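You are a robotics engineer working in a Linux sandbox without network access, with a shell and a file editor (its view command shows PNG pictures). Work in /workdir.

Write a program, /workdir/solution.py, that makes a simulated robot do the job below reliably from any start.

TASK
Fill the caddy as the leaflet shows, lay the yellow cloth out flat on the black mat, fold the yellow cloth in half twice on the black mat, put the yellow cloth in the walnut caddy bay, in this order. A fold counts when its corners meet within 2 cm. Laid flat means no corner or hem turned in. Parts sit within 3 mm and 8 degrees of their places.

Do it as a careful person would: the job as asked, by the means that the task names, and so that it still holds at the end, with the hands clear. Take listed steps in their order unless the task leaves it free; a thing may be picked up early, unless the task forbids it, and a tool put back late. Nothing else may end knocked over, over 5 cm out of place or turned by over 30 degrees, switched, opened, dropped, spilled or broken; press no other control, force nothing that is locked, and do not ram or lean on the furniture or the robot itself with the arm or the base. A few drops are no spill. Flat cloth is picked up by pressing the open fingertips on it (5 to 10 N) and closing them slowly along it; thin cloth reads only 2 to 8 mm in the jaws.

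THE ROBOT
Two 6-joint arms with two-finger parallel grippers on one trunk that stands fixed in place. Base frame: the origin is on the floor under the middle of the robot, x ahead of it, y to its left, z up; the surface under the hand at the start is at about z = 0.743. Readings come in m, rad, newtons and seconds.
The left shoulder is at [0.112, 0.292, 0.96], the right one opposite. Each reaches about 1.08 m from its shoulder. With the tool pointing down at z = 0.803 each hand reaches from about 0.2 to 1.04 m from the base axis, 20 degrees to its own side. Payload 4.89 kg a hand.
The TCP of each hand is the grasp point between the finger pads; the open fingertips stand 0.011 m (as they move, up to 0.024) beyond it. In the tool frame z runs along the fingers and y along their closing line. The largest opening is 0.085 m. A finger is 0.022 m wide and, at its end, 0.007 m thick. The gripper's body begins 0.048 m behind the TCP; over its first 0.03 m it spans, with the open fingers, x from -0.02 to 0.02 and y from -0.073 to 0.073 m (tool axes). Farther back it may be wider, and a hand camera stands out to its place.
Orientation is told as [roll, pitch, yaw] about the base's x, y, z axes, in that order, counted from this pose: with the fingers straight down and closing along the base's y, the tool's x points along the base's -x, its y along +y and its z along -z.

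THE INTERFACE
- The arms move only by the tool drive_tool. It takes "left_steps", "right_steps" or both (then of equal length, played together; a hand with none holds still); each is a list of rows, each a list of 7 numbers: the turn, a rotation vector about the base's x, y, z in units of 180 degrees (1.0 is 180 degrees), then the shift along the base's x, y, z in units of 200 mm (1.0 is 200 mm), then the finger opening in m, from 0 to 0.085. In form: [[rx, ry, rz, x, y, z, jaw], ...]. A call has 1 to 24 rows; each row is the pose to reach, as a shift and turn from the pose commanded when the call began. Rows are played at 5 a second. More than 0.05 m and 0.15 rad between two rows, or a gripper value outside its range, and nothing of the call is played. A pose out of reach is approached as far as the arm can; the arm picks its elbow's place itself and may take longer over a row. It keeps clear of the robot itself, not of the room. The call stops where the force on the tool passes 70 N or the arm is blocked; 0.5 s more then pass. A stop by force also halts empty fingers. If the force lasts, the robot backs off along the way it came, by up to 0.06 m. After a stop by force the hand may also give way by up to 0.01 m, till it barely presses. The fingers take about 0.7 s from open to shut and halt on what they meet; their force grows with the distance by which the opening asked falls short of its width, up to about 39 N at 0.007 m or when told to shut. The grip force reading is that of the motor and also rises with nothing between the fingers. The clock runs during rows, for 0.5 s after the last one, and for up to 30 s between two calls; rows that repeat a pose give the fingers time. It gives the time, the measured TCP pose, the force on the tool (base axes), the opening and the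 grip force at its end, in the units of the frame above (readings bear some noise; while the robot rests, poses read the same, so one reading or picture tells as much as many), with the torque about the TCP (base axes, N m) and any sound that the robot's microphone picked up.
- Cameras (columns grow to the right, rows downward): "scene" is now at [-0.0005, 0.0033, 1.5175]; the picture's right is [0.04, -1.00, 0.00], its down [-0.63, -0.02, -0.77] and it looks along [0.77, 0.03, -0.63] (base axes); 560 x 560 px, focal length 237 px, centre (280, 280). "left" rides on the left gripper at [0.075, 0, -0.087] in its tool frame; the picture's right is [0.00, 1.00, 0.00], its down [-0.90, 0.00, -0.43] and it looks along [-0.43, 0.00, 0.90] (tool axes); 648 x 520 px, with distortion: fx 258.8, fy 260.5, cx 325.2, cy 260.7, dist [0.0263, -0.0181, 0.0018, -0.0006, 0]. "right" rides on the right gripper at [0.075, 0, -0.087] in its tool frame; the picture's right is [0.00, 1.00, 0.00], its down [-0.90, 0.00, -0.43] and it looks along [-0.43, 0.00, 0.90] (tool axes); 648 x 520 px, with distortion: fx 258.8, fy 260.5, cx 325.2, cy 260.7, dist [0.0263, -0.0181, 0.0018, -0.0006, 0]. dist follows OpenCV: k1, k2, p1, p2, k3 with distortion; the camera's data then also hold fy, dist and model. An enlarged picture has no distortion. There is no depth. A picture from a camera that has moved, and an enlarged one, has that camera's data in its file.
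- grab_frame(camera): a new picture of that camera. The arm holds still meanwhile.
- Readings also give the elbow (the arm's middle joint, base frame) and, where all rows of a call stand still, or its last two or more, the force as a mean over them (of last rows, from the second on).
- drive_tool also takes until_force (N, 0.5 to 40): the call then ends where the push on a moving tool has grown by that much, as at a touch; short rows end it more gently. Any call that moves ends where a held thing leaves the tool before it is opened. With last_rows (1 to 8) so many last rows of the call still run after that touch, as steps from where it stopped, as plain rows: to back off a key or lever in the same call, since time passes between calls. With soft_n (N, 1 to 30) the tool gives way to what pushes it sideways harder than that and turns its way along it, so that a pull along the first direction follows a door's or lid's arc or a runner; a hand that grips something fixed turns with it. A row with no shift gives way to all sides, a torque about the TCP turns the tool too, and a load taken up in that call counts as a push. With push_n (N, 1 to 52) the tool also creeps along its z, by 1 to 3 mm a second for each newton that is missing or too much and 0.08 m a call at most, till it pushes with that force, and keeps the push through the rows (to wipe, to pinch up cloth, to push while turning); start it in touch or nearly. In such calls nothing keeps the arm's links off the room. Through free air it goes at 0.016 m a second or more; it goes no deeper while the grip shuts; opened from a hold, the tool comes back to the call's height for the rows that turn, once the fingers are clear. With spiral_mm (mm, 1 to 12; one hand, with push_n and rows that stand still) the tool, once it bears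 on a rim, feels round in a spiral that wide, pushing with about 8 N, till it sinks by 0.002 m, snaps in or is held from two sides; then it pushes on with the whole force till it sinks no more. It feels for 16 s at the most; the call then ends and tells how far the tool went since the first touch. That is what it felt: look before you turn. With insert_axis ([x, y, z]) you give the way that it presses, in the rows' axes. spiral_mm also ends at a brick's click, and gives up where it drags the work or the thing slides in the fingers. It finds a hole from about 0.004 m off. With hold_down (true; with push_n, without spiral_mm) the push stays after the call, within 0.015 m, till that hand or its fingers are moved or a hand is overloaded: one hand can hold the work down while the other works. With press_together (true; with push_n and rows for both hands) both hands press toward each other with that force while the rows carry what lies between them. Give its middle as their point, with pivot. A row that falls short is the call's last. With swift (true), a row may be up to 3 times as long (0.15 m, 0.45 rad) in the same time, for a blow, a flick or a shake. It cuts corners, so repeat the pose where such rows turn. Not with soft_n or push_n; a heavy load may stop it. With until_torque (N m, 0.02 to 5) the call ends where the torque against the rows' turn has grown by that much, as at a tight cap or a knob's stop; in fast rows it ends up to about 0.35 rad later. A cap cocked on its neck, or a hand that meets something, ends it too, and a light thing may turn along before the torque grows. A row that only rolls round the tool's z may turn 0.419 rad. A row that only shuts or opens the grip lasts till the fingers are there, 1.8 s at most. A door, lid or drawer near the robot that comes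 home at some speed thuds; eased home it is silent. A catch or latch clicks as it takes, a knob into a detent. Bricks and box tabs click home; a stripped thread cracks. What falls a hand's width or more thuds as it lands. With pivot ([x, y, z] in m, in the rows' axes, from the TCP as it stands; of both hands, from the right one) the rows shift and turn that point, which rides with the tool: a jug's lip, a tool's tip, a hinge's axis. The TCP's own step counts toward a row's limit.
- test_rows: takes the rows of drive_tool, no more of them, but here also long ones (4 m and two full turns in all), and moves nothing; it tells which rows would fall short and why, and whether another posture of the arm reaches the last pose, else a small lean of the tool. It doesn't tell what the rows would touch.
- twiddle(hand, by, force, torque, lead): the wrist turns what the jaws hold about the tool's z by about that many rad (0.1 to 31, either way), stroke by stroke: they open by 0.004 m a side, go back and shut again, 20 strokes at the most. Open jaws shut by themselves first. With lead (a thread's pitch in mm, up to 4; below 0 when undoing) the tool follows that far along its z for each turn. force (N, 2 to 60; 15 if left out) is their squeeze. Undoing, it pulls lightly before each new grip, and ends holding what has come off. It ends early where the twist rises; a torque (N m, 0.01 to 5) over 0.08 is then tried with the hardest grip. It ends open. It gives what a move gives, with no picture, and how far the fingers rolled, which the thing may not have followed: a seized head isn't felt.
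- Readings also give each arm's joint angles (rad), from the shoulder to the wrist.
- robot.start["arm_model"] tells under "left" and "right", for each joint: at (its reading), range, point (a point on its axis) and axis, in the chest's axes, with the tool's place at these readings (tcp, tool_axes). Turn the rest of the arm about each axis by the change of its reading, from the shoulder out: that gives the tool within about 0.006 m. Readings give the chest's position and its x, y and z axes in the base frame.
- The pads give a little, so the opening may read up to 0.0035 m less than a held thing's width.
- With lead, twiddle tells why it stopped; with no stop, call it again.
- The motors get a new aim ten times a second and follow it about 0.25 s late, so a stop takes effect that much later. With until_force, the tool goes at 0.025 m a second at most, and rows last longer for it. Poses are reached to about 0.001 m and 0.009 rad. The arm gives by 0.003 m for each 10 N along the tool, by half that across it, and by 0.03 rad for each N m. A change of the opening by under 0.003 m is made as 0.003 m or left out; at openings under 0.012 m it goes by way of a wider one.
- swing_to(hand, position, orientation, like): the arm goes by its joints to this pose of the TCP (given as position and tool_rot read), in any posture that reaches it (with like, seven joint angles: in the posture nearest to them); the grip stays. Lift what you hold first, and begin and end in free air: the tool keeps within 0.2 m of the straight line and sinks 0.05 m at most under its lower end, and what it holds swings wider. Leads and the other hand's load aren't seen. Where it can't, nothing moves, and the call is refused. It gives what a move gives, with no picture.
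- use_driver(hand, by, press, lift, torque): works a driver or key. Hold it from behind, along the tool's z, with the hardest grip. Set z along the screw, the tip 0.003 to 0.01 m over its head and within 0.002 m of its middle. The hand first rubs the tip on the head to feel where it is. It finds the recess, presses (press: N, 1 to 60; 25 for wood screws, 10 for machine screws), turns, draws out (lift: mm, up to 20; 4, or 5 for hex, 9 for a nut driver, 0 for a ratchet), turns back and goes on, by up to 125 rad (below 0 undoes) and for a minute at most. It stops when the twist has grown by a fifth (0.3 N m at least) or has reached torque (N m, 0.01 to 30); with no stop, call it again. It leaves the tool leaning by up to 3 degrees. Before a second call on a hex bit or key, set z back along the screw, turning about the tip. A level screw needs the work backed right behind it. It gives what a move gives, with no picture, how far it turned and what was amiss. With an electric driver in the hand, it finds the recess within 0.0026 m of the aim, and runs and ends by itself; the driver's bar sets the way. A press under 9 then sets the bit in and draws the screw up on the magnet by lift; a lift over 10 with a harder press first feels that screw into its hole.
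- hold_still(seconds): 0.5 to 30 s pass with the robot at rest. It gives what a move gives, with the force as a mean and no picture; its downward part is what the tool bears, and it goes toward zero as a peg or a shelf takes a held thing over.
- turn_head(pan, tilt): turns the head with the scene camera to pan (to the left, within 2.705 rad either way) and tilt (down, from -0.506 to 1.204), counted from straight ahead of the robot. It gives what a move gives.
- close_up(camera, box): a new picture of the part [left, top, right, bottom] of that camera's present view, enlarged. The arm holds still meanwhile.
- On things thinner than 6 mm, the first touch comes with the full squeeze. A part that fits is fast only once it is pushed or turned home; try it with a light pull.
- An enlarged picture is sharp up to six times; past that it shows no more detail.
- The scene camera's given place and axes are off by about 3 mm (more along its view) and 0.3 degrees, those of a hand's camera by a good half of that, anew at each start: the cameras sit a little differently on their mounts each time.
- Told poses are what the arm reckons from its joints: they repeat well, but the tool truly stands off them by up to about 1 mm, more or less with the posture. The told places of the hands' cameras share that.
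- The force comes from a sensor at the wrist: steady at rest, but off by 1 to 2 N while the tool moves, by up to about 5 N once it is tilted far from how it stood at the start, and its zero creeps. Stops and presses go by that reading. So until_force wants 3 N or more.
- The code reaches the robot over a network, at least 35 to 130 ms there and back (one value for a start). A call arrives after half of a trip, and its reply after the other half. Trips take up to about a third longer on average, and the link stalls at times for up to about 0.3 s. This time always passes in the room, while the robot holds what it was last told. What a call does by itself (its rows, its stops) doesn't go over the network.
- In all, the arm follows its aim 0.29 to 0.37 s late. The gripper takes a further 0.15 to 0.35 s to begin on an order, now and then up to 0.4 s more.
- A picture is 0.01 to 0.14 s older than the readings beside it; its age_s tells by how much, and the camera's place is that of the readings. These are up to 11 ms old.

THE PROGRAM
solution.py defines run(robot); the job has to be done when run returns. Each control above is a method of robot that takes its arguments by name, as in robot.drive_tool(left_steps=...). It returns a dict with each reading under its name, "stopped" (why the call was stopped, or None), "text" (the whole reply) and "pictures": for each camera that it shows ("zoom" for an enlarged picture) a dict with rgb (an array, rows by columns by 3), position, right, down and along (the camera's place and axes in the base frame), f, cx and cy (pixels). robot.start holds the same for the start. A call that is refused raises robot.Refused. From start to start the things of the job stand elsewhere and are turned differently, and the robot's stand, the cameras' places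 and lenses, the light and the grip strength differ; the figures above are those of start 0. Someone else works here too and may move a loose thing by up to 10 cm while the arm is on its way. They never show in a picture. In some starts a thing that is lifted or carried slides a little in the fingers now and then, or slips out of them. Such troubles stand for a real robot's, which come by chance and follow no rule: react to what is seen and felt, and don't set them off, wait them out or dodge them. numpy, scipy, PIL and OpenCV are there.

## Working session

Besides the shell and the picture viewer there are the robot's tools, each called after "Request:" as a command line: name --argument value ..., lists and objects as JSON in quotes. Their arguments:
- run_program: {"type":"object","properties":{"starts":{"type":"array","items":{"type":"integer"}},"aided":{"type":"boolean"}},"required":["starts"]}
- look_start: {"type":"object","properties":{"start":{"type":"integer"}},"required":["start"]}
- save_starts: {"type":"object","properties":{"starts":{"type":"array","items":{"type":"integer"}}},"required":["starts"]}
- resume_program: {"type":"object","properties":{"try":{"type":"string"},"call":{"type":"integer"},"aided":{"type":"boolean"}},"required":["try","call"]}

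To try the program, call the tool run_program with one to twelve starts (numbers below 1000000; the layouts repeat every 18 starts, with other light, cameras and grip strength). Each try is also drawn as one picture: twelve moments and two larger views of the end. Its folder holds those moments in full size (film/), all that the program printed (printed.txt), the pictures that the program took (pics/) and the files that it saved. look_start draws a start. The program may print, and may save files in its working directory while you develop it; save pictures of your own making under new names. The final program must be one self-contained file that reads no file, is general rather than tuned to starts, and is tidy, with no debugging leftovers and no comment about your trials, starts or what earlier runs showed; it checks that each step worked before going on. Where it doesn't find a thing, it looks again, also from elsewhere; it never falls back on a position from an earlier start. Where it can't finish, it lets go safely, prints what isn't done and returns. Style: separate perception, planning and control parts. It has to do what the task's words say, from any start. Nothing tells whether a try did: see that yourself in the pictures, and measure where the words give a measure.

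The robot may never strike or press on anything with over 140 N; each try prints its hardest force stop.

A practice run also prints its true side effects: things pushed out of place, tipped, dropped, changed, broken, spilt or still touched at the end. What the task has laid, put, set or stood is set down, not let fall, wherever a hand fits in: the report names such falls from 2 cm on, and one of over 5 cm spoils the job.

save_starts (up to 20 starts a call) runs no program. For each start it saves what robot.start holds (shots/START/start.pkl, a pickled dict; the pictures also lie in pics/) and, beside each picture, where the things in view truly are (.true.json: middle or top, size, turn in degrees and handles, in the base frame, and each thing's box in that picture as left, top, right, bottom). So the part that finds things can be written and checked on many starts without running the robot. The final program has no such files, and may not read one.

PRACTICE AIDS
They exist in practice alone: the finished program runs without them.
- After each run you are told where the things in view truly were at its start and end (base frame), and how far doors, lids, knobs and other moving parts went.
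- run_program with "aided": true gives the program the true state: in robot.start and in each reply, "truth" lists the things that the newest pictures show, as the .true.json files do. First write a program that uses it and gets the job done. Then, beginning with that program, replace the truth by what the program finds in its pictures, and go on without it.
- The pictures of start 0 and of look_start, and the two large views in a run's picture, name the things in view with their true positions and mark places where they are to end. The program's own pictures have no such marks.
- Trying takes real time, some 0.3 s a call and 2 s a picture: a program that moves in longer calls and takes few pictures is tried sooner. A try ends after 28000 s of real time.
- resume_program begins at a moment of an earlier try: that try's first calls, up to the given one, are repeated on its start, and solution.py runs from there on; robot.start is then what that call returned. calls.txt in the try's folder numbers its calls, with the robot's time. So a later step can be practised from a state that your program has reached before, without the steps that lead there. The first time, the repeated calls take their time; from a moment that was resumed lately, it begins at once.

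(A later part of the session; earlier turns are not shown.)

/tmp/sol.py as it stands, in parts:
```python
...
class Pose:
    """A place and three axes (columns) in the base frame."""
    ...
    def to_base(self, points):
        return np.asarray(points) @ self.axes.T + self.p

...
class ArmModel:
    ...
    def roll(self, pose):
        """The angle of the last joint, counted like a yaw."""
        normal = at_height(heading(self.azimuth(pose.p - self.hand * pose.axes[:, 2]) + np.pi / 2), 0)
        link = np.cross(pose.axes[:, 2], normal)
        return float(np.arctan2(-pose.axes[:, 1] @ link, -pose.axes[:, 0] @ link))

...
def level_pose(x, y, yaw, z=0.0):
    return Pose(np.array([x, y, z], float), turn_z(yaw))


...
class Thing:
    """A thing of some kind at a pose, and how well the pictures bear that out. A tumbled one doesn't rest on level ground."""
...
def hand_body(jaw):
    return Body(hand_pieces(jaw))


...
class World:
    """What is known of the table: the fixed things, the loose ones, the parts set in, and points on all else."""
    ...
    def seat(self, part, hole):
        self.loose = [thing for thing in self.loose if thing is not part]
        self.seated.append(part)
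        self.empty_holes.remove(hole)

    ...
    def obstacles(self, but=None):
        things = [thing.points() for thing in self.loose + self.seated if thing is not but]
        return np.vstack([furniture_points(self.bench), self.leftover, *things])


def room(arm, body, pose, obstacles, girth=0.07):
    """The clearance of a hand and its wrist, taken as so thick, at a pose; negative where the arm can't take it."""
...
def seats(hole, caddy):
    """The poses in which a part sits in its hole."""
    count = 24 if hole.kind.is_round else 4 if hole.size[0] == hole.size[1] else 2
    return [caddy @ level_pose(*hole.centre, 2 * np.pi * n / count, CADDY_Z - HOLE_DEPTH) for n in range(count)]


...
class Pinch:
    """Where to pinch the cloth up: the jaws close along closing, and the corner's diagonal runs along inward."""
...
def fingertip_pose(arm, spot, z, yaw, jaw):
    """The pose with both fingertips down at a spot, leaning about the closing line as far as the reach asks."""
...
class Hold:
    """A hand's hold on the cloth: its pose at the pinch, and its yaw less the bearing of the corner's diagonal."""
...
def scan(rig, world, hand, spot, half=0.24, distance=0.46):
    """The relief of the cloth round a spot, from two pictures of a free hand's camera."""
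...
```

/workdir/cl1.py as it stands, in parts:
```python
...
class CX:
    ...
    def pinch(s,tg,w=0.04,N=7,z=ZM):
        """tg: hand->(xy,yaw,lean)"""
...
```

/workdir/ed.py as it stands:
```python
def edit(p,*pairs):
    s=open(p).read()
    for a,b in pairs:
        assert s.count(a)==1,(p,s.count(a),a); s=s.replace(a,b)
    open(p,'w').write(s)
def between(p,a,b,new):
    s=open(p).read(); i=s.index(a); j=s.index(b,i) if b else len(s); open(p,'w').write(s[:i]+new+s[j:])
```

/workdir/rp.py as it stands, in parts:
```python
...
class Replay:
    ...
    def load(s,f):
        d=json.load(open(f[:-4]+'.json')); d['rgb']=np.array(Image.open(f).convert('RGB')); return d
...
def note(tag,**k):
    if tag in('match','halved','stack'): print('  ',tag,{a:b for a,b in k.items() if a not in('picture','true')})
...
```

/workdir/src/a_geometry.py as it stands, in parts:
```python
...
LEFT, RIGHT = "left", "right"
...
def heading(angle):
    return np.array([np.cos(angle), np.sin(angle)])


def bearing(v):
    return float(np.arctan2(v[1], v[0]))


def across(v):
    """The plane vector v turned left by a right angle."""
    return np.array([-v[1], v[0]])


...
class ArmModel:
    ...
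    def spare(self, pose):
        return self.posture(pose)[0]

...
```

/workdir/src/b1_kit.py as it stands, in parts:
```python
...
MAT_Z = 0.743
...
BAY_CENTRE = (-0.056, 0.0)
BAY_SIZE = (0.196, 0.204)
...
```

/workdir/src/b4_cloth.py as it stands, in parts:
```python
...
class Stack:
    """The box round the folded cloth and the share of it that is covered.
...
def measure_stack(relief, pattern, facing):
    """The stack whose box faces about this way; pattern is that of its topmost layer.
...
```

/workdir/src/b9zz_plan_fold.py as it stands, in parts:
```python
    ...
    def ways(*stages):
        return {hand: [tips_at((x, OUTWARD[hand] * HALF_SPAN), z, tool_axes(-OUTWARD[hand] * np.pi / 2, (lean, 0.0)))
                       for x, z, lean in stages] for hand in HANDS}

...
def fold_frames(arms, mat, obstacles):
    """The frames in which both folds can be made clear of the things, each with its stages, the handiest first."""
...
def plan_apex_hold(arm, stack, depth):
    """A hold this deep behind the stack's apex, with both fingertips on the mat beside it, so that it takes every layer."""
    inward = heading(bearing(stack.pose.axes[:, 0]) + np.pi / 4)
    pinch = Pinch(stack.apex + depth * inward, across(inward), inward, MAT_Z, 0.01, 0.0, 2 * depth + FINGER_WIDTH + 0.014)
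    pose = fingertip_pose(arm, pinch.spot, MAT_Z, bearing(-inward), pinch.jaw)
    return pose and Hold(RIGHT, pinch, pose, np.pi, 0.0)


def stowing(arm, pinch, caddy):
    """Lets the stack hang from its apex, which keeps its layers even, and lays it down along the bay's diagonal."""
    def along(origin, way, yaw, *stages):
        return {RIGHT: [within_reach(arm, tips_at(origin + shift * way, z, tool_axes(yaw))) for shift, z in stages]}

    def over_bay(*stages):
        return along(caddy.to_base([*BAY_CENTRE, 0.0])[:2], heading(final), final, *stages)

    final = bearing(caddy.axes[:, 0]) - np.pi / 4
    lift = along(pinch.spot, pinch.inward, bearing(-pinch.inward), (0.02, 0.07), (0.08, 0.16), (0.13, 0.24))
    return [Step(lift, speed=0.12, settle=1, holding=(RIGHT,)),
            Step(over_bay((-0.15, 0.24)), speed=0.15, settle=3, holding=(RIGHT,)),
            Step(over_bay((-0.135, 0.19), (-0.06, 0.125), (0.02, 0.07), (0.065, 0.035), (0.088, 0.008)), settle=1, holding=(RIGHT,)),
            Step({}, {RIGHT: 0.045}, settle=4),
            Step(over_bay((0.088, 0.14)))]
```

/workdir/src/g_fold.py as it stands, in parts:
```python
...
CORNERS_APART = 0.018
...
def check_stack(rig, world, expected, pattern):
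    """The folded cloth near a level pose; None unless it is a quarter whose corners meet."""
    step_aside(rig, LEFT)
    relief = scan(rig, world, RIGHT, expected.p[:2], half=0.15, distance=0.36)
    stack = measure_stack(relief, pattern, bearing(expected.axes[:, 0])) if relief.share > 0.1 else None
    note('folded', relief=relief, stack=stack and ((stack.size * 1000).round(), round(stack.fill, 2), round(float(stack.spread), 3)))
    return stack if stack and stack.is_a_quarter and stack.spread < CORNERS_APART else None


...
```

```bash
cd /workdir; cat src/c_control.py; sed -n 1,80p src/b9z_plan_cloth.py
```

```text
# =============================================================================
# Control: moves, grips and pictures
# =============================================================================

ROW_TIME = 0.2
MAX_ROWS = 24
ARM_GAP = 0.008
GIVE = 0.0003  # how far the arm gives along the tool, in m for each N


class Rig:
    """The robot's controls in terms of absolute poses."""

    def __init__(self, robot):
        self.robot = robot
        self.reading = robot.start
        chest = np.array(self.reading["chest position"])
        self.arm = {hand: ArmModel(robot.start["arm_model"][hand], chest) for hand in HANDS}
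        self.aim = {hand: self.pose(hand) for hand in HANDS}
        self.jaw = {hand: min(self.width(hand), MAX_JAW) for hand in HANDS}
        self.lens = {camera: View(picture, camera) for camera, picture in robot.start["pictures"].items()}
        self.mount = {hand: self.pose(hand).inverse() @ self.lens[hand].pose for hand in HANDS}
        self.errors = {}
        self.gains = {camera: grey_gain(self.lens["scene"].rgb) for camera in self.lens}

    def pose(self, hand):
        axes = Rotation.from_euler("xyz", self.reading[hand + "_tool_rot"]).as_matrix() @ FINGERS_DOWN
        return Pose(np.array(self.reading[hand + "_position"], float), axes)

    def width(self, hand):
        return self.reading[hand + "_width"]

    def force(self, hand):
        return np.array(self.reading[hand + "_wrist_force"], float)

    def play(self, rows, least_gap=ARM_GAP, **options):
        """Plays {hand: [(pose, jaw), ...]}. Returns why it was stopped, or None."""
        if self.crowding(rows, least_gap):
            return "the arms would meet"
        first, count = 0, len(next(iter(rows.values())))
        while first < count:
            part = {hand: path[first:first + MAX_ROWS] for hand, path in rows.items()}
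            empty = [hand for hand in HANDS if self.width(hand) < self.jaw[hand] + 0.0007]
            steps = {hand + "_steps": [self._row(hand, *row) for row in path] for hand, path in part.items()}
            self.reading = self.robot.drive_tool(**steps, **options)
            stopped = self.reading["stopped"]
            short = False
            for hand, path in part.items():
                aim, self.jaw[hand] = path[-1]
                miss = dist(aim.p, self.pose(hand).p)
                short |= miss > 0.015 and "push_n" not in options
                self.aim[hand] = self.pose(hand) if stopped or miss > 0.004 else aim
                if "push_n" in options and not stopped:
                    self.aim[hand] = self.pose(hand).raised(-GIVE * self.force(hand)[2])
            let_go = re.search(r"row (\d+) \((\w+) hand\): the held thing left", stopped or "")
            if let_go and let_go[2] in empty:
                first += max(1, int(let_go[1]) - 1)
            elif stopped or short:
                return stopped or "the arm fell short"
            else:
                first += MAX_ROWS
        return None

    def gap(self, row):
        """The gap between the arms with the hands of {hand: (pose, jaw)} there and any other where it is."""
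        return capsule_gap(*(self.arm[hand].capsules(*row.get(hand, (self.aim[hand], self.jaw[hand]))) for hand in HANDS))

    def crowding(self, rows, least_gap):
        """Whether these rows bring the arms too near each other."""
        least = min(least_gap, self.gap({}) - 0.003)
        return any(self.gap(dict(zip(rows, row))) < least for row in zip(*rows.values()))

    def _row(self, hand, pose, jaw):
        origin = self.aim[hand]
        rotvec = Rotation.from_matrix(pose.axes @ origin.axes.T).as_rotvec()
        return [float(x) for x in (*rotvec / np.pi, *(pose.p - origin.p) / 0.2, np.clip(jaw, 0.0, MAX_JAW))]

    def rows_through(self, ways, speed, spin):
        """Rows that lead each hand through its poses; the hands pass their n-th poses together."""
        rows = {hand: [self.aim[hand]] for hand in ways}
        for stage in zip(*ways.values()):
            legs = [(self.arm[hand], rows[hand][-1], goal) for hand, goal in zip(ways, stage)]
            seconds = max(max(dist(a.p, b.p) / speed, arm.turning(a, b) / spin) for arm, a, b in legs)
            for hand, (arm, a, b) in zip(ways, legs):
                rows[hand] += arm.between(a, b, max(1, int(np.ceil(seconds / ROW_TIME - 1e-6))))
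        return {hand: path[1:] for hand, path in rows.items()}

    def move(self, ways, jaw=None, speed=0.22, spin=0.65, settle=0, **options):
        """Moves {hand: pose or list of poses}. Returns why it was stopped, or None."""
        ways = {hand: way if isinstance(way, list) else [way] for hand, way in ways.items()}
        rows = self.rows_through(ways, speed, spin)
        jaws = {hand: self.jaw[hand] if jaw is None else jaw for hand in ways}
        return self.play({hand: [(pose, jaws[hand]) for pose in path + path[-1:] * settle]
                          for hand, path in rows.items()}, **options)

    def perform(self, step):
        """Plays a step of a script. Returns why it was stopped, or None."""
        paths = self.rows_through(step.ways, step.speed, 0.65)
        shutting = any(jaw < self.jaw[hand] for hand, jaw in step.jaws.items())
        rows = {}
        for hand in step.ways | step.jaws:
            path = paths.get(hand, [self.aim[hand]] * len(next(iter(paths.values()), [])))
            path = self.arm[hand].between(self.aim[hand], path[-1], 4) if shutting else path
            jaw = step.jaws.get(hand, self.jaw[hand])
            jaws = np.linspace(max(jaw, self.jaw[hand]), jaw, len(path) + 1)[1:]
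            rows[hand] = list(zip(path, jaws)) + [(path[-1] if path else self.aim[hand], jaw)] * step.settle
        return self.play(rows, least_gap=0.001)

    def can_follow(self, stages):
        """Whether the robot finds these {hand: (pose, jaw)} in reach and clear of its own body."""
        picks = np.unique(np.linspace(0, len(stages) - 1, MAX_ROWS).round().astype(int))
        steps = {hand + "_steps": [self._row(hand, *stages[n][hand]) for n in picks] for hand in HANDS}
        return "fall short" not in self.robot.test_rows(**steps)["text"]

    def trim(self, hand, pose, tolerance=0.0004):
        """Takes out what is left between the measured pose and this one."""
        for _ in range(3):
            if dist(self.pose(hand).p, pose.p) < tolerance:
                break
            self.aim[hand] = self.pose(hand)
            self.move({hand: pose}, settle=1)

    def set_jaws(self, hands, jaw, rows=2):
        return self.play({hand: [(self.aim[hand], jaw)] * rows for hand in hands})

    def _view(self, picture, camera):
        view = View(picture, camera).corrected(self.errors)
        view.gain = self.gains[camera]
        if camera in HANDS:
            view.hidden = own_hand_mask(view, self.pose(camera), self.width(camera))
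        return view

    def lens_at(self, camera, tool=None):
        """The camera's whole view as it stands, or as it would with its hand at this pose."""
        lens = copy.copy(self.lens[camera])
        if camera in HANDS:
            lens.pose = (tool or self.pose(camera)) @ self.mount[camera]
        return lens.corrected(self.errors)

    def zoom(self, camera, points, margin=0.0):
        """An enlarged picture that holds these points of the base frame, as far as the camera sees them."""
        lens = self.lens_at(camera)
        pixels = np.clip(lens.project(points).reshape(-1, 2), 0, lens.size)
        half = np.max((np.ptp(pixels, axis=0) / 2 + margin) / lens.size).clip(1 / 12, 0.45) * lens.size
        centre = np.clip((pixels.min(0) + pixels.max(0)) / 2, half, lens.size - half)
        box = [int(n) for n in (*centre - half, *centre + half)]
        return self._view(self.robot.close_up(camera=camera, box=box)["pictures"]["zoom"], camera)

    def turn_head(self, pan, tilt):
        self.reading = self.robot.turn_head(pan=pan, tilt=tilt)
        self.lens["scene"] = View(self.robot.grab_frame(camera="scene")["pictures"]["scene"], "scene")


# =============================================================================
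# Planning: pinching and carrying the cloth
# =============================================================================

PINCH_JAW = 0.042
CREASE_JAW = 0.039  # leaves the cloth room for one buckle only, midway between the fingers
HEM_DEPTH = 0.0445
LAY_LEAN = 0.5
HANG_Z = MAT_Z + CLOTH_SIDE - 0.01
FINGER_WIDTH, FINGER_THICKNESS = 0.022, 0.007


@dataclass
class Pinch:
    """Where to pinch the cloth up: the jaws close along closing, and the corner's diagonal runs along inward."""
    spot: np.ndarray
    closing: np.ndarray
    inward: np.ndarray
    ground: float
    top: float
    flaw: float
    jaw: float = PINCH_JAW


def footprints(spot, closing, jaw, margin):
    """Points under each of the two fingertips."""
    offsets = [[side * depth * closing + width * across(closing)
                for depth in (jaw / 2, jaw / 2 + FINGER_THICKNESS + margin)
                for width in (-FINGER_WIDTH / 2 - margin, 0.0, FINGER_WIDTH / 2 + margin)] for side in (-1, 1)]
    return np.asarray(spot)[..., None, None, :] + np.array(offsets)


def pinches_at(corner, relief, jaw=PINCH_JAW):
    """Pinches across either edge of a corner or along its diagonal, as near its tip as both fingertips are on cloth."""
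    spots = Grid.around(corner.tip, 0.06, 0.0015).points(0.0)[..., :2].reshape(-1, 2)
    pinches = []
    for closing, penalty in ((across(corner.edges[0]), 0.0), (-across(corner.edges[1]), 0.0), (corner.inward, 1.0)):
        covered = relief.at(relief.mask, footprints(spots, closing, jaw, 0.0015)).min((1, 2)) > 0.5
        if covered.any():
            depth = np.where(covered, np.linalg.norm(spots - corner.tip - closing * jaw / 2, axis=1), np.inf)
            spot = spots[np.argmin(depth)]
            under = footprints(spot, closing, jaw, 0.0)
            heights, grounds = relief.at(relief.height, under), relief.at(relief.ground, under)
            flaw = penalty + depth.min() / 0.02 + heights.mean(1).max() / 0.015 + np.ptp(grounds) / 0.002
            pinches.append(Pinch(spot, closing, corner.inward, grounds.max(), heights.max(), corner.flaw + flaw, jaw))
    return pinches


def pinches_across(hem, relief):
    """A pinch across a hem near each of its ends, where the cloth lies low under both fingertips; or None."""
    pinches, jaw = [], CREASE_JAW
    for end, along in zip(hem.ends, (hem.along, -hem.along)):
        insets = np.arange(0.008, 0.08, 0.001)
        spots = end + np.outer(insets, along) + hem.inward * HEM_DEPTH
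        covered = relief.at(relief.mask, footprints(spots, hem.inward, jaw, 0.003)).min((1, 2)) > 0.5
        under = footprints(spots, hem.inward, jaw, 0.0)
        heights, grounds = relief.at(relief.height, under), relief.at(relief.ground, under)
        flaws = np.where(covered, insets / 0.015 + np.maximum(heights.mean(2).max(1) - 0.005, 0) / 0.004, np.inf)
        best = np.argmin(flaws)
        if not covered[best]:
            return None
        diagonal = unit(hem.inward + along)
        pinches.append(Pinch(spots[best], hem.inward, diagonal, grounds[best].max(), heights[best].max(), flaws[best], jaw))
    return pinches


def fingertip_pose(arm, spot, z, yaw, jaw):
    """The pose with both fingertips down at a spot, leaning about the closing line as far as the reach asks."""
    side = heading(yaw) * np.sign(heading(yaw) @ heading(arm.azimuth(at_height(spot, z))))
    for lean in np.arange(0.0, 0.65, 0.05):
        axes = tool_axes(yaw, side * lean)
        pose = Pose(at_height(spot, z + FINGER_WIDTH / 2 * np.sin(lean)) - axes[:, 2] * fingertip_reach(jaw), axes)
        if arm.spare(pose) > 0.004 and arm.spare(pose.raised(0.04)) > 0.002:
            return pose
    return None


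@dataclass
```

```bash
cd /workdir; python3 - <<'E'
from ed import *
edit('src/g_fold.py',('''    relief = scan(rig, world, RIGHT, expected.p[:2], half=0.15, distance=0.36)
    stack = measure_stack(relief, pattern, bearing(expected.axes[:, 0])) if relief.share > 0.1 else None
    note('folded', relief=relief, stack=stack and ((stack.size * 1000).round(), round(stack.fill, 2), round(float(stack.spread), 3)))
    return stack if stack and stack.is_a_quarter and stack.spread < CORNERS_APART else None
''','''    for distance in (0.36, 0.3):
        relief = scan(rig, world, RIGHT, expected.p[:2], half=0.15, distance=distance)
        stack = measure_stack(relief, pattern, bearing(expected.axes[:, 0])) if relief.share > 0.1 else None
        note('folded', relief=relief, stack=stack and ((stack.size * 1000).round(), round(stack.fill, 2), round(float(stack.spread), 3)))
        if not (stack and stack.is_a_quarter):
            break
        if np.isfinite(stack.spread):
            return stack if stack.spread < CORNERS_APART else None
    return None
'''))
E
cat > t_sr.py <<'E'
from rp import *
st=pickle.load(open('shots/0/start.pkl','rb')); 
class S: start=st
g=Rig(S); arm=g.arm[RIGHT]
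for mx,my in ((.512,-.035),(.662,.065),(.712,-.035),(.812,.015),(.762,-.035)):
    caddy=level_pose(mx-.005,my-.32,0); 
    pin=Pinch(np.array([mx-.14,my+0.03]),across(heading(np.pi/4)),heading(np.pi/4),MAT_Z,0.01,0,0.068)
    o=[]
    for s in stowing(arm,pin,caddy):
        for p in s.ways.get(RIGHT,[]): o.append('%.2f/%.2f'%(arm.spare(p),np.arccos(np.clip(-p.axes[2,2],-1,1))))
    print(mx,my,' '.join(o))
print(BAY_CENTRE,BAY_SIZE)
E
timeout 100 python3 t_sr.py; sed -n '/^class ArmModel/,/^def capsule_gap/p' src/a_geometry.py; grep -n "BAY\|CADDY" src/b1_kit.py
```

```text
0.512 -0.035 -1.00/0.00 -1.00/0.00 -1.00/0.00 0.19/0.00 0.16/0.00 0.14/0.00 0.15/0.00 0.17/0.00 0.18/0.00 0.22/0.00
0.662 0.065 -1.00/0.00 -1.00/0.00 -1.00/0.00 0.32/0.00 0.30/0.00 0.30/0.00 0.31/0.00 0.32/0.00 0.31/0.00 0.28/0.00
0.712 -0.035 0.24/0.00 0.15/0.00 0.08/0.00 0.32/0.00 0.31/0.00 0.32/0.00 0.31/0.00 0.28/0.00 0.27/0.00 0.24/0.00
0.812 0.015 0.13/0.00 0.05/0.00 0.01/0.12 0.23/0.00 0.24/0.00 0.23/0.00 0.20/0.00 0.18/0.00 0.17/0.00 0.14/0.00
0.762 -0.035 0.20/0.00 0.12/0.00 0.04/0.00 0.28/0.00 0.30/0.00 0.29/0.00 0.26/0.00 0.23/0.00 0.22/0.00 0.19/0.00
(-0.056, 0.0) (0.196, 0.204)
class ArmModel:
    """Closed-form reach of one arm, with the lengths taken from the robot's own arm model."""

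    def __init__(self, model, chest):
        points = np.array(model["point"]) + chest
        tcp = np.array(model["tcp"]) + chest
        normal = unit(model["axis"][1])

        def in_plane(v):
            return float(np.linalg.norm(v - normal * (v @ normal)))

        self.base = points[0]
        self.upper, self.fore = in_plane(points[3] - points[1]), in_plane(points[4] - points[3])
        self.offset = float((tcp - self.base) @ normal)
        tool_z = np.array(model["tool_axes"])[2]
        self.hand = float((tcp - points[5]) @ tool_z)
        self.wrist = in_plane(tcp - self.hand * tool_z - points[5])
        self.roll_limit = model["range"][6][1] - 0.05

    def azimuth(self, point):
        reach = point[:2] - self.base[:2]
        return bearing(reach) - np.arcsin(np.clip(self.offset / np.linalg.norm(reach), -1, 1))

    def posture(self, pose):
        """The reach to spare (negative where the pose can't be taken) and the wrist's two joint centres."""
        centre = pose.p - self.hand * pose.axes[:, 2]
        azimuth = self.azimuth(centre)
        radial, normal = at_height(heading(azimuth), 0), at_height(heading(azimuth + np.pi / 2), 0)
        link = np.cross(pose.axes[:, 2], normal)
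        if np.linalg.norm(link) < 0.3:
            return -1.0, centre, centre
        link = unit(link)
        first = centre - self.wrist * link
        span = np.hypot((first - self.base) @ radial, first[2] - self.base[2])
        spare = min(self.upper + self.fore - 0.003 - span, span - 0.16)
        return (spare if abs(self.roll(pose)) < self.roll_limit else -1.0), centre, first - self.offset * normal

    def roll(self, pose):
        """The angle of the last joint, counted like a yaw."""
        normal = at_height(heading(self.azimuth(pose.p - self.hand * pose.axes[:, 2]) + np.pi / 2), 0)
        link = np.cross(pose.axes[:, 2], normal)
        return float(np.arctan2(-pose.axes[:, 1] @ link, -pose.axes[:, 0] @ link))

    def capsules(self, pose, jaw):
        """The forearm, the wrist and the hand as rows of two end points and a radius."""
        _, centre, first = self.posture(pose)
        normal = at_height(heading(self.azimuth(centre) + np.pi / 2), 0) * np.sign(self.offset)
        second = first + abs(self.offset) * normal
        span = max(dist(first, self.base), 1e-3)
        along = (span ** 2 + self.upper ** 2 - self.fore ** 2) / (2 * span)
        line = unit(first - self.base)
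        elbow = self.base + line * along + unit(UP - line * line[2]) * np.sqrt(max(self.upper ** 2 - along ** 2, 0.0))
        link = unit(centre - second)
        arm = [(elbow, elbow + 0.15 * normal, 0.062), (elbow, first, 0.043), (first - 0.015 * normal, second, 0.044),
               (second - 0.015 * link, centre, 0.044)]
        tip, half = fingertip_reach(jaw), jaw / 2 + 0.004
        hand = [((0, 0, -self.hand - 0.02), (0, 0, -0.1), 0.044), ((0.083, 0, -0.1), (0.04, 0, -0.13), 0.031),
                ((-0.045, 0, -0.1), (-0.045, 0, -0.145), 0.02), ((0, -0.04 - half / 3, -0.07), (0, 0.04 + half / 3, -0.07), 0.025),
                ((0, half, tip - 0.008), (0, half + 0.008, -0.06), 0.014), ((0, -half, tip - 0.008), (0, -half - 0.008, -0.06), 0.014)]
        return np.array([[*a, *b, r] for a, b, r in arm] + [[*pose.to_base(a), *pose.to_base(b), r] for a, b, r in hand])

    def spare(self, pose):
        return self.posture(pose)[0]

    def reaches(self, *poses):
        return all(self.spare(pose) > 0 for pose in poses)

    def leaning(self, point, yaw, lean=(0.0, 0.0), spare=0.01):
        """The pose at this point, leaning away from the shoulder no more than the reach asks."""
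        outward = heading(self.azimuth(point))
        poses = [Pose(np.array(point, float), tool_axes(yaw, lean + outward * extra)) for extra in np.arange(0, 1.45, 0.05)]
        return next((pose for pose in poses if self.spare(pose) > spare), max(poses, key=self.spare))

    def angles(self, pose):
        """Yaw and lean of a pose, with the yaw counted the way round that the wrist can go."""
        yaw, lean = yaw_and_lean(pose.axes)
        ahead = self.azimuth(pose.p - self.hand * pose.axes[:, 2]) + self.roll(pose)
        return np.array([ahead + wrap(yaw - ahead), *lean])

    def between(self, start, goal, count):
        """So many even steps from one pose to another."""
        first, last = self.angles(start), self.angles(goal)
        shares = np.arange(1, count + 1) / count
        return [Pose(start.p + share * (goal.p - start.p), tool_axes(yaw, lean))
                for share, (yaw, *lean) in zip(shares, first + shares[:, None] * (last - first))]

    def turning(self, start, goal):
        """The angle that the way between two poses would turn through at its fastest rate."""
        frames = [pose.axes for pose in [start, *self.between(start, goal, 6)]]
        return 6 * max(np.linalg.norm(cv2.Rodrigues(b @ a.T)[0]) for a, b in zip(frames, frames[1:]))


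def capsule_gap(first, second):
10:CADDY_Z = 0.774
11:CADDY_SIZE = (0.324, 0.220)
13:BAY_Z = 0.746
14:BAY_CENTRE = (-0.056, 0.0)
15:BAY_SIZE = (0.196, 0.204)
```

```bash
cd /workdir; sed -n 1,110p src/b1_kit.py | cut -c1-150; grep -n "def room" -A28 src/*.py | cut -d- -f3- | cut -c1-150; grep -n "def hand_body" -A22 src/*.py | cut -d- -f3- | cut -c1-150
```

```text
# =============================================================================
# What the things of the job look like, and where the leaflet puts the parts
# =============================================================================

TABLE_Z = 0.740
MAT_Z = 0.743
MAT_SIDE = 0.37
CADDY_Z = 0.774
CADDY_SIZE = (0.324, 0.220)
HOLE_DEPTH = 0.016
BAY_Z = 0.746
BAY_CENTRE = (-0.056, 0.0)
BAY_SIZE = (0.196, 0.204)
LEAFLET_SIZE = (0.193, 0.42, 0.265)
PEN_SOCKET = (0.066, 0.0, 0.008)
CLOTH_SIDE = 0.295

# Colours are mixtures of (share, mean, spread) in redness, blueness and log brightness against the table nearby.
MAT_DARKER = 0.5
GROUND = {
    "table": [(0.75, (0.0, 0.0, 0.0), (0.025, 0.02, 0.12)), (0.25, (0.05, -0.02, -0.25), (0.08, 0.04, 0.4))],
    "mat": [(0.8, (0.0, 0.0, -0.5), (0.016, 0.016, 0.11)), (0.2, (0.0, 0.0, -0.9), (0.03, 0.03, 0.45))],
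}
PAINTS = {
    "amber": [(0.7, (0.45, -0.82, -0.44), (0.06, 0.2, 0.35)), (0.3, (0.22, -0.36, -0.4), (0.1, 0.13, 0.4))],
    "beech": [(1.0, (0.19, -0.32, 0.17), (0.04, 0.05, 0.25))],
    "black": [(0.8, (-0.03, 0.0, -0.8), (0.04, 0.04, 0.4)), (0.2, (-0.02, 0.01, 0.3), (0.04, 0.04, 0.45))],
    "blue": [(1.0, (-0.31, 0.44, -0.33), (0.11, 0.14, 0.35))],
    "cork": [(1.0, (0.25, -0.43, -0.07), (0.04, 0.06, 0.32))],
    "felt": [(1.0, (-0.05, -0.06, -0.4), (0.06, 0.05, 0.25))],
    "green": [(1.0, (-0.47, -0.28, 0.08), (0.11, 0.07, 0.28))],
    "lid": [(0.4, (-0.08, -0.24, 0.05), (0.09, 0.11, 0.25)), (0.4, (-0.37, -0.22, -0.25), (0.08, 0.05, 0.22)),
            (0.2, (-0.05, -0.01, 0.62), (0.05, 0.06, 0.3))],
    "mint": [(1.0, (-0.13, -0.12, 0.12), (0.04, 0.04, 0.3))],
    "olive": [(0.7, (-0.1, -0.45, -0.45), (0.06, 0.07, 0.27)), (0.3, (-0.16, -0.24, -0.43), (0.06, 0.08, 0.25))],
    "pine": [(1.0, (0.09, -0.26, 0.43), (0.04, 0.04, 0.25))],
    "umber": [(0.45, (0.15, -0.18, -1.1), (0.06, 0.05, 0.35)), (0.3, (0.03, -0.07, -0.5), (0.07, 0.04, 0.4)),
              (0.25, (0.26, -0.23, -1.05), (0.045, 0.045, 0.27))],
    "white": [(0.55, (-0.03, -0.06, 0.3), (0.04, 0.04, 0.3)), (0.45, (0.04, -0.15, 0.25), (0.04, 0.04, 0.3))],
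    "cloth": [(0.7, (0.19, -0.95, 0.4), (0.04, 0.07, 0.25)), (0.3, (0.18, -0.78, 0.0), (0.06, 0.17, 0.55))],
    "walnut": [(1.0, (0.2, -0.22, -0.25), (0.035, 0.04, 0.3))],
}


@dataclass(frozen=True)
class Kind:
    """A kind of thing that stands on the origin of its frame.

    profile: from the foot up, (height, size of the section there, paint of the band below), in mm; a round section
    has one size and a square one two. hold: the height at which it is gripped, and bite: how far the fingertips
    reach beyond that point.
    """
    name: str
    profile: tuple
    top: str
    hold: float = 0.0
    bite: float = 0.0

    @property
    def height(self):
        return self.profile[-1][0] / 1000

    @property
    def is_round(self):
        return len(self.profile[0][1]) == 1

    @property
    def is_reversible(self):
        return len(self.profile) == 2

    def size_at(self, height):
        heights, sizes = [row[0] for row in self.profile], np.array([row[1] for row in self.profile])
        return np.array([np.interp(height * 1000, heights, column) for column in sizes.T]) / 1000


OIL = Kind("oil bottle", ((0, (34,), "amber"), (23.5, (34,), "amber"), (56, (34,), "white"), (62, (34,), "amber"),
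                          (73, (18.5,), "amber"), (88, (18.5,), "black")), "black", 0.045, 0.015)
SOAP = Kind("soap bottle", ((0, (28,), "white"), (23, (28,), "white"), (48, (28,), "mint"), (54, (28,), "white"),
                            (66, (18,), "white"), (80, (18.4,), "green")), "green", 0.038, 0.015)
PEN = Kind("pen", ((0, (13,), "white"), (58, (13,), "white"), (58.1, (14,), "blue"), (88, (14,), "blue")), "blue", 0.070, 0.014)
CORK = Kind("cork block", ((0, (22, 50), "cork"), (46, (22, 50), "cork")), "cork", 0.033, 0.013)
TIN = Kind("wax tin", ((0, (44.5,), "olive"), (26, (44.5,), "olive"), (26.1, (45.6,), "olive"), (36, (45.6,), "olive")),
           "lid", 0.029, 0.010)
APPLICATOR = Kind("applicator", ((0, (35,), "felt"), (14, (35,), "felt"), (21, (35,), "beech"), (28, (20,), "beech"),
                                 (41, (25.4,), "beech"), (50, (21,), "beech")), "beech", 0.040, 0.012)
STICK = Kind("filler stick", ((0, (13, 13), "umber"), (52, (13, 13), "umber")), "umber", 0.038, 0.014)
HOLDER = Kind("pen holder", ((0, (170, 44), "pine"), (24, (170, 44), "pine")), "pine")


@dataclass(frozen=True)
class Hole:
    """A hole in the caddy's own frame (x toward its back), and the kind of part that belongs in it."""
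    kind: Kind
    centre: tuple
    size: tuple


HOLES = (  # in the order of the leaflet's steps
    Hole(OIL, (0.1281, 0.0764), (0.035,)),
    Hole(SOAP, (0.1300, 0.0202), (0.029,)),
    Hole(CORK, (0.1340, -0.0763), (0.023, 0.051)),
    Hole(PEN, (0.1340, -0.0280), (0.014,)),
    Hole(APPLICATOR, (0.0779, 0.0202), (0.036,)),
    Hole(TIN, (0.0779, 0.0775), (0.0455,)),
    Hole(STICK, (0.0739, -0.0241), (0.014, 0.014)),
    Hole(STICK, (0.0739, -0.0571), (0.014, 0.014)),
    Hole(STICK, (0.0739, -0.0901), (0.014, 0.014)),
)
src/b9_plan_parts.py:77:def room(arm, body, pose, obstacles, girth=0.07):
    """The clearance of a hand and its wrist, taken as so thick, at a pose; negative where the arm can't take it."""
    spare, *joints = arm.posture(pose)
    if spare <= 0.002:
        return -1.0
    high = obstacles[obstacles[:, 2] > min(joint[2] for joint in joints) - 0.1]
    wrist = min((np.linalg.norm(high - joint, axis=1).min(initial=1.0) for joint in joints)) - girth
    return min(body.gap(pose, obstacles), wrist, *(joint[2] - MAT_Z - girth for joint in joints))


def route(arm, body, start, goal, obstacles, bench, lift=0.0):
    """Poses that lead up, across and down to above the goal, as low as is clear; None where there are none."""
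    lobby = bench.mat.to_base([-0.06, 0.0, 0.0])
    detours = [[], [Pose(np.array([min(start.p[0], lobby[0]), start.p[1], 0.0]), start.axes)],
               [Pose(np.array([min(goal.p[0], lobby[0]), goal.p[1], 0.0]), goal.axes)]]
    detours.append(detours[1] + detours[2])
    for floor, detour in itertools.product(MAT_Z + np.array([0.025, 0.05, 0.075, 0.11, 0.16]), detours):
        stops = [pose.raised(max(floor - body.lowest(pose), extra)) for pose, extra in ((start, lift), (goal, 0.0))]
        stops[1:1] = [pose.raised(floor - body.lowest(pose)) for pose in detour]
        steps = (pose for a, b in zip(stops, stops[1:])
                 for pose in [a] + arm.between(a, b, 1 + int(dist(a.p, b.p) / 0.02 + dist(arm.angles(a), arm.angles(b)) / 0.2)))
        if all(room(arm, body, pose, obstacles) > 0.012 and body.lowest(pose) > MAT_Z + 0.012 for pose in steps):
            return stops
    return None


@dataclass
class Grasp:
    """A way to hold a part: the tool's pose in the part's frame, the width held, the part's turn as the jaws shut,
src/b9_plan_parts.py:33:def hand_body(jaw):
    return Body(hand_pieces(jaw))


def loaded_hand_body(jaw, kind, held):
    """The hand with a thing of this kind at the pose held in the tool frame."""
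    return Body(hand_pieces(jaw) + [held.to_base(np.concatenate(pieces_of(kind)))])


def furniture_points(bench):
    """Points on the caddy and the leaflet."""
    top = Grid.around((0, 0), max(CADDY_SIZE) / 2, 0.005).points(CADDY_Z).reshape(-1, 3)
    top = top[np.all(np.abs(top[:, :2]) <= np.array(CADDY_SIZE) / 2, axis=1)
              & np.any(np.abs(top[:, :2] - BAY_CENTRE) >= np.array(BAY_SIZE) / 2, axis=1)]
    rims = [rim(centre, size, CADDY_Z, 0.004, 0)[0] for centre, size in (((0, 0), CADDY_SIZE), (BAY_CENTRE, BAY_SIZE))]
    depth, width, height = np.array(LEAFLET_SIZE) + (0.02, 0.024, 0.005)
    sheet = [rim((0, 0), (0.03 + (depth - 0.03) * (1 - share), width), TABLE_Z + height * share, 0.009, 0)[0]
             for share in np.linspace(0, 1, 30)]
    return np.vstack([bench.caddy.to_base(np.vstack([top, *rims])), bench.leaflet.to_base(np.vstack(sheet))])


class World:
    """What is known of the table: the fixed things, the loose ones, the parts set in, and points on all else."""
```

```bash
cd /workdir; python3 - <<'E'
from ed import *
edit('src/b9zz_plan_fold.py',
('''    pose = fingertip_pose(arm, pinch.spot, MAT_Z, bearing(-inward), pinch.jaw)
    return pose and Hold(RIGHT, pinch, pose, np.pi, 0.0)''','''    pose = fingertip_pose(arm, pinch.spot, MAT_Z, bearing(inward), pinch.jaw)
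    return pose and Hold(RIGHT, pinch, pose, 0.0, 0.0)'''),
("caddy.to_base([*BAY_CENTRE, 0.0])[:2], heading(final), final, *stages)","caddy.to_base([*BAY_CENTRE, 0.0])[:2], -heading(final), final, *stages)"),
("final = bearing(caddy.axes[:, 0]) - np.pi / 4","final = bearing(caddy.axes[:, 0]) + 3 * np.pi / 4"),
("lift = along(pinch.spot, pinch.inward, bearing(-pinch.inward),","lift = along(pinch.spot, pinch.inward, bearing(pinch.inward),"))
E
cat > t_sr.py <<'E'
from rp import *
R=Replay('073_start126'); g=R.g; arm=g.arm[RIGHT]; b=R.bench; print(arm.roll_limit)
m0=b.mat.p.copy(); c0=b.caddy.p.copy(); l0=b.leaflet.p.copy()
for mx,my in ((.512,-.035),(.662,.065),(.712,-.035),(.812,.015),(.762,-.035)):
    d=np.array([mx-m0[0],my-m0[1],0]); b.mat=Pose(m0+d,b.mat.axes); b.caddy=Pose(c0+d,b.caddy.axes); b.leaflet=Pose(l0+d,b.leaflet.axes)
    w=World(b)
    for hole in HOLES: w.seat(Thing(hole.kind,seats(hole,b.caddy)[0]),hole)
    ob=w.obstacles(); fr=fold_frames(g.arm,b.mat,ob)[0][0]
    st=Stack(fr@level_pose(0.06,CLOTH_SIDE/4,0),np.array([.15,.15]),1,0,fr.to_base([-0.015,0,0])[:2])
    h=plan_apex_hold(arm,st,0.016); o=['%.3f'%room(arm,hand_body(h.pinch.jaw),h.pose,ob)]
    for k,s in enumerate(stowing(arm,h.pinch,b.caddy)):
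        for p in s.ways.get(RIGHT,[]): o.append('%.3f/%.1f/%.1f'%(room(arm,hand_body(0.045 if k>1 else 0),p,ob),np.arccos(np.clip(-p.axes[2,2],-1,1)),arm.roll(p)))
    print(mx,my,(fr.p-b.mat.p)[:2],' '.join(o))
E
timeout 100 python3 t_sr.py
```

```text
3.0043300000000004
0.512 -0.035 [-0.04   0.028] 0.030 0.030/0.0/0.2 0.030/0.0/0.2 0.030/0.0/0.2 0.030/0.0/2.2 0.030/0.0/2.3 0.030/0.0/2.4 0.030/0.0/2.6 0.018/0.0/2.6 0.004/0.0/2.6 0.030/0.0/2.6
0.662 0.065 [-0.12    0.0251] 0.030 0.030/0.0/0.1 0.030/0.0/0.1 0.030/0.0/0.1 0.030/0.0/2.1 0.030/0.0/2.1 0.030/0.0/2.2 0.030/0.0/2.3 0.018/0.0/2.4 0.004/0.0/2.4 0.030/0.0/2.4
0.712 -0.035 [-0.12    0.0251] 0.030 0.030/0.0/0.3 0.030/0.0/0.3 0.030/0.0/0.3 0.030/0.0/2.3 0.030/0.0/2.3 0.030/0.0/2.4 0.030/0.0/2.5 0.018/0.0/2.5 0.004/0.0/2.6 0.030/0.0/2.6
0.812 0.015 [-0.158   0.0151] 0.030 0.030/0.0/0.3 0.030/0.0/0.3 0.030/0.1/0.3 0.030/0.0/2.2 0.030/0.0/2.2 0.030/0.0/2.3 0.030/0.0/2.4 0.018/0.0/2.4 0.004/0.0/2.5 0.030/0.0/2.5
0.762 -0.035 [-0.12    0.0251] 0.030 0.030/0.0/0.3 0.030/0.0/0.3 0.030/0.0/0.3 0.030/0.0/2.3 0.030/0.0/2.3 0.030/0.0/2.4 0.030/0.0/2.5 0.018/0.0/2.5 0.004/0.0/2.5 0.030/0.0/2.5
```

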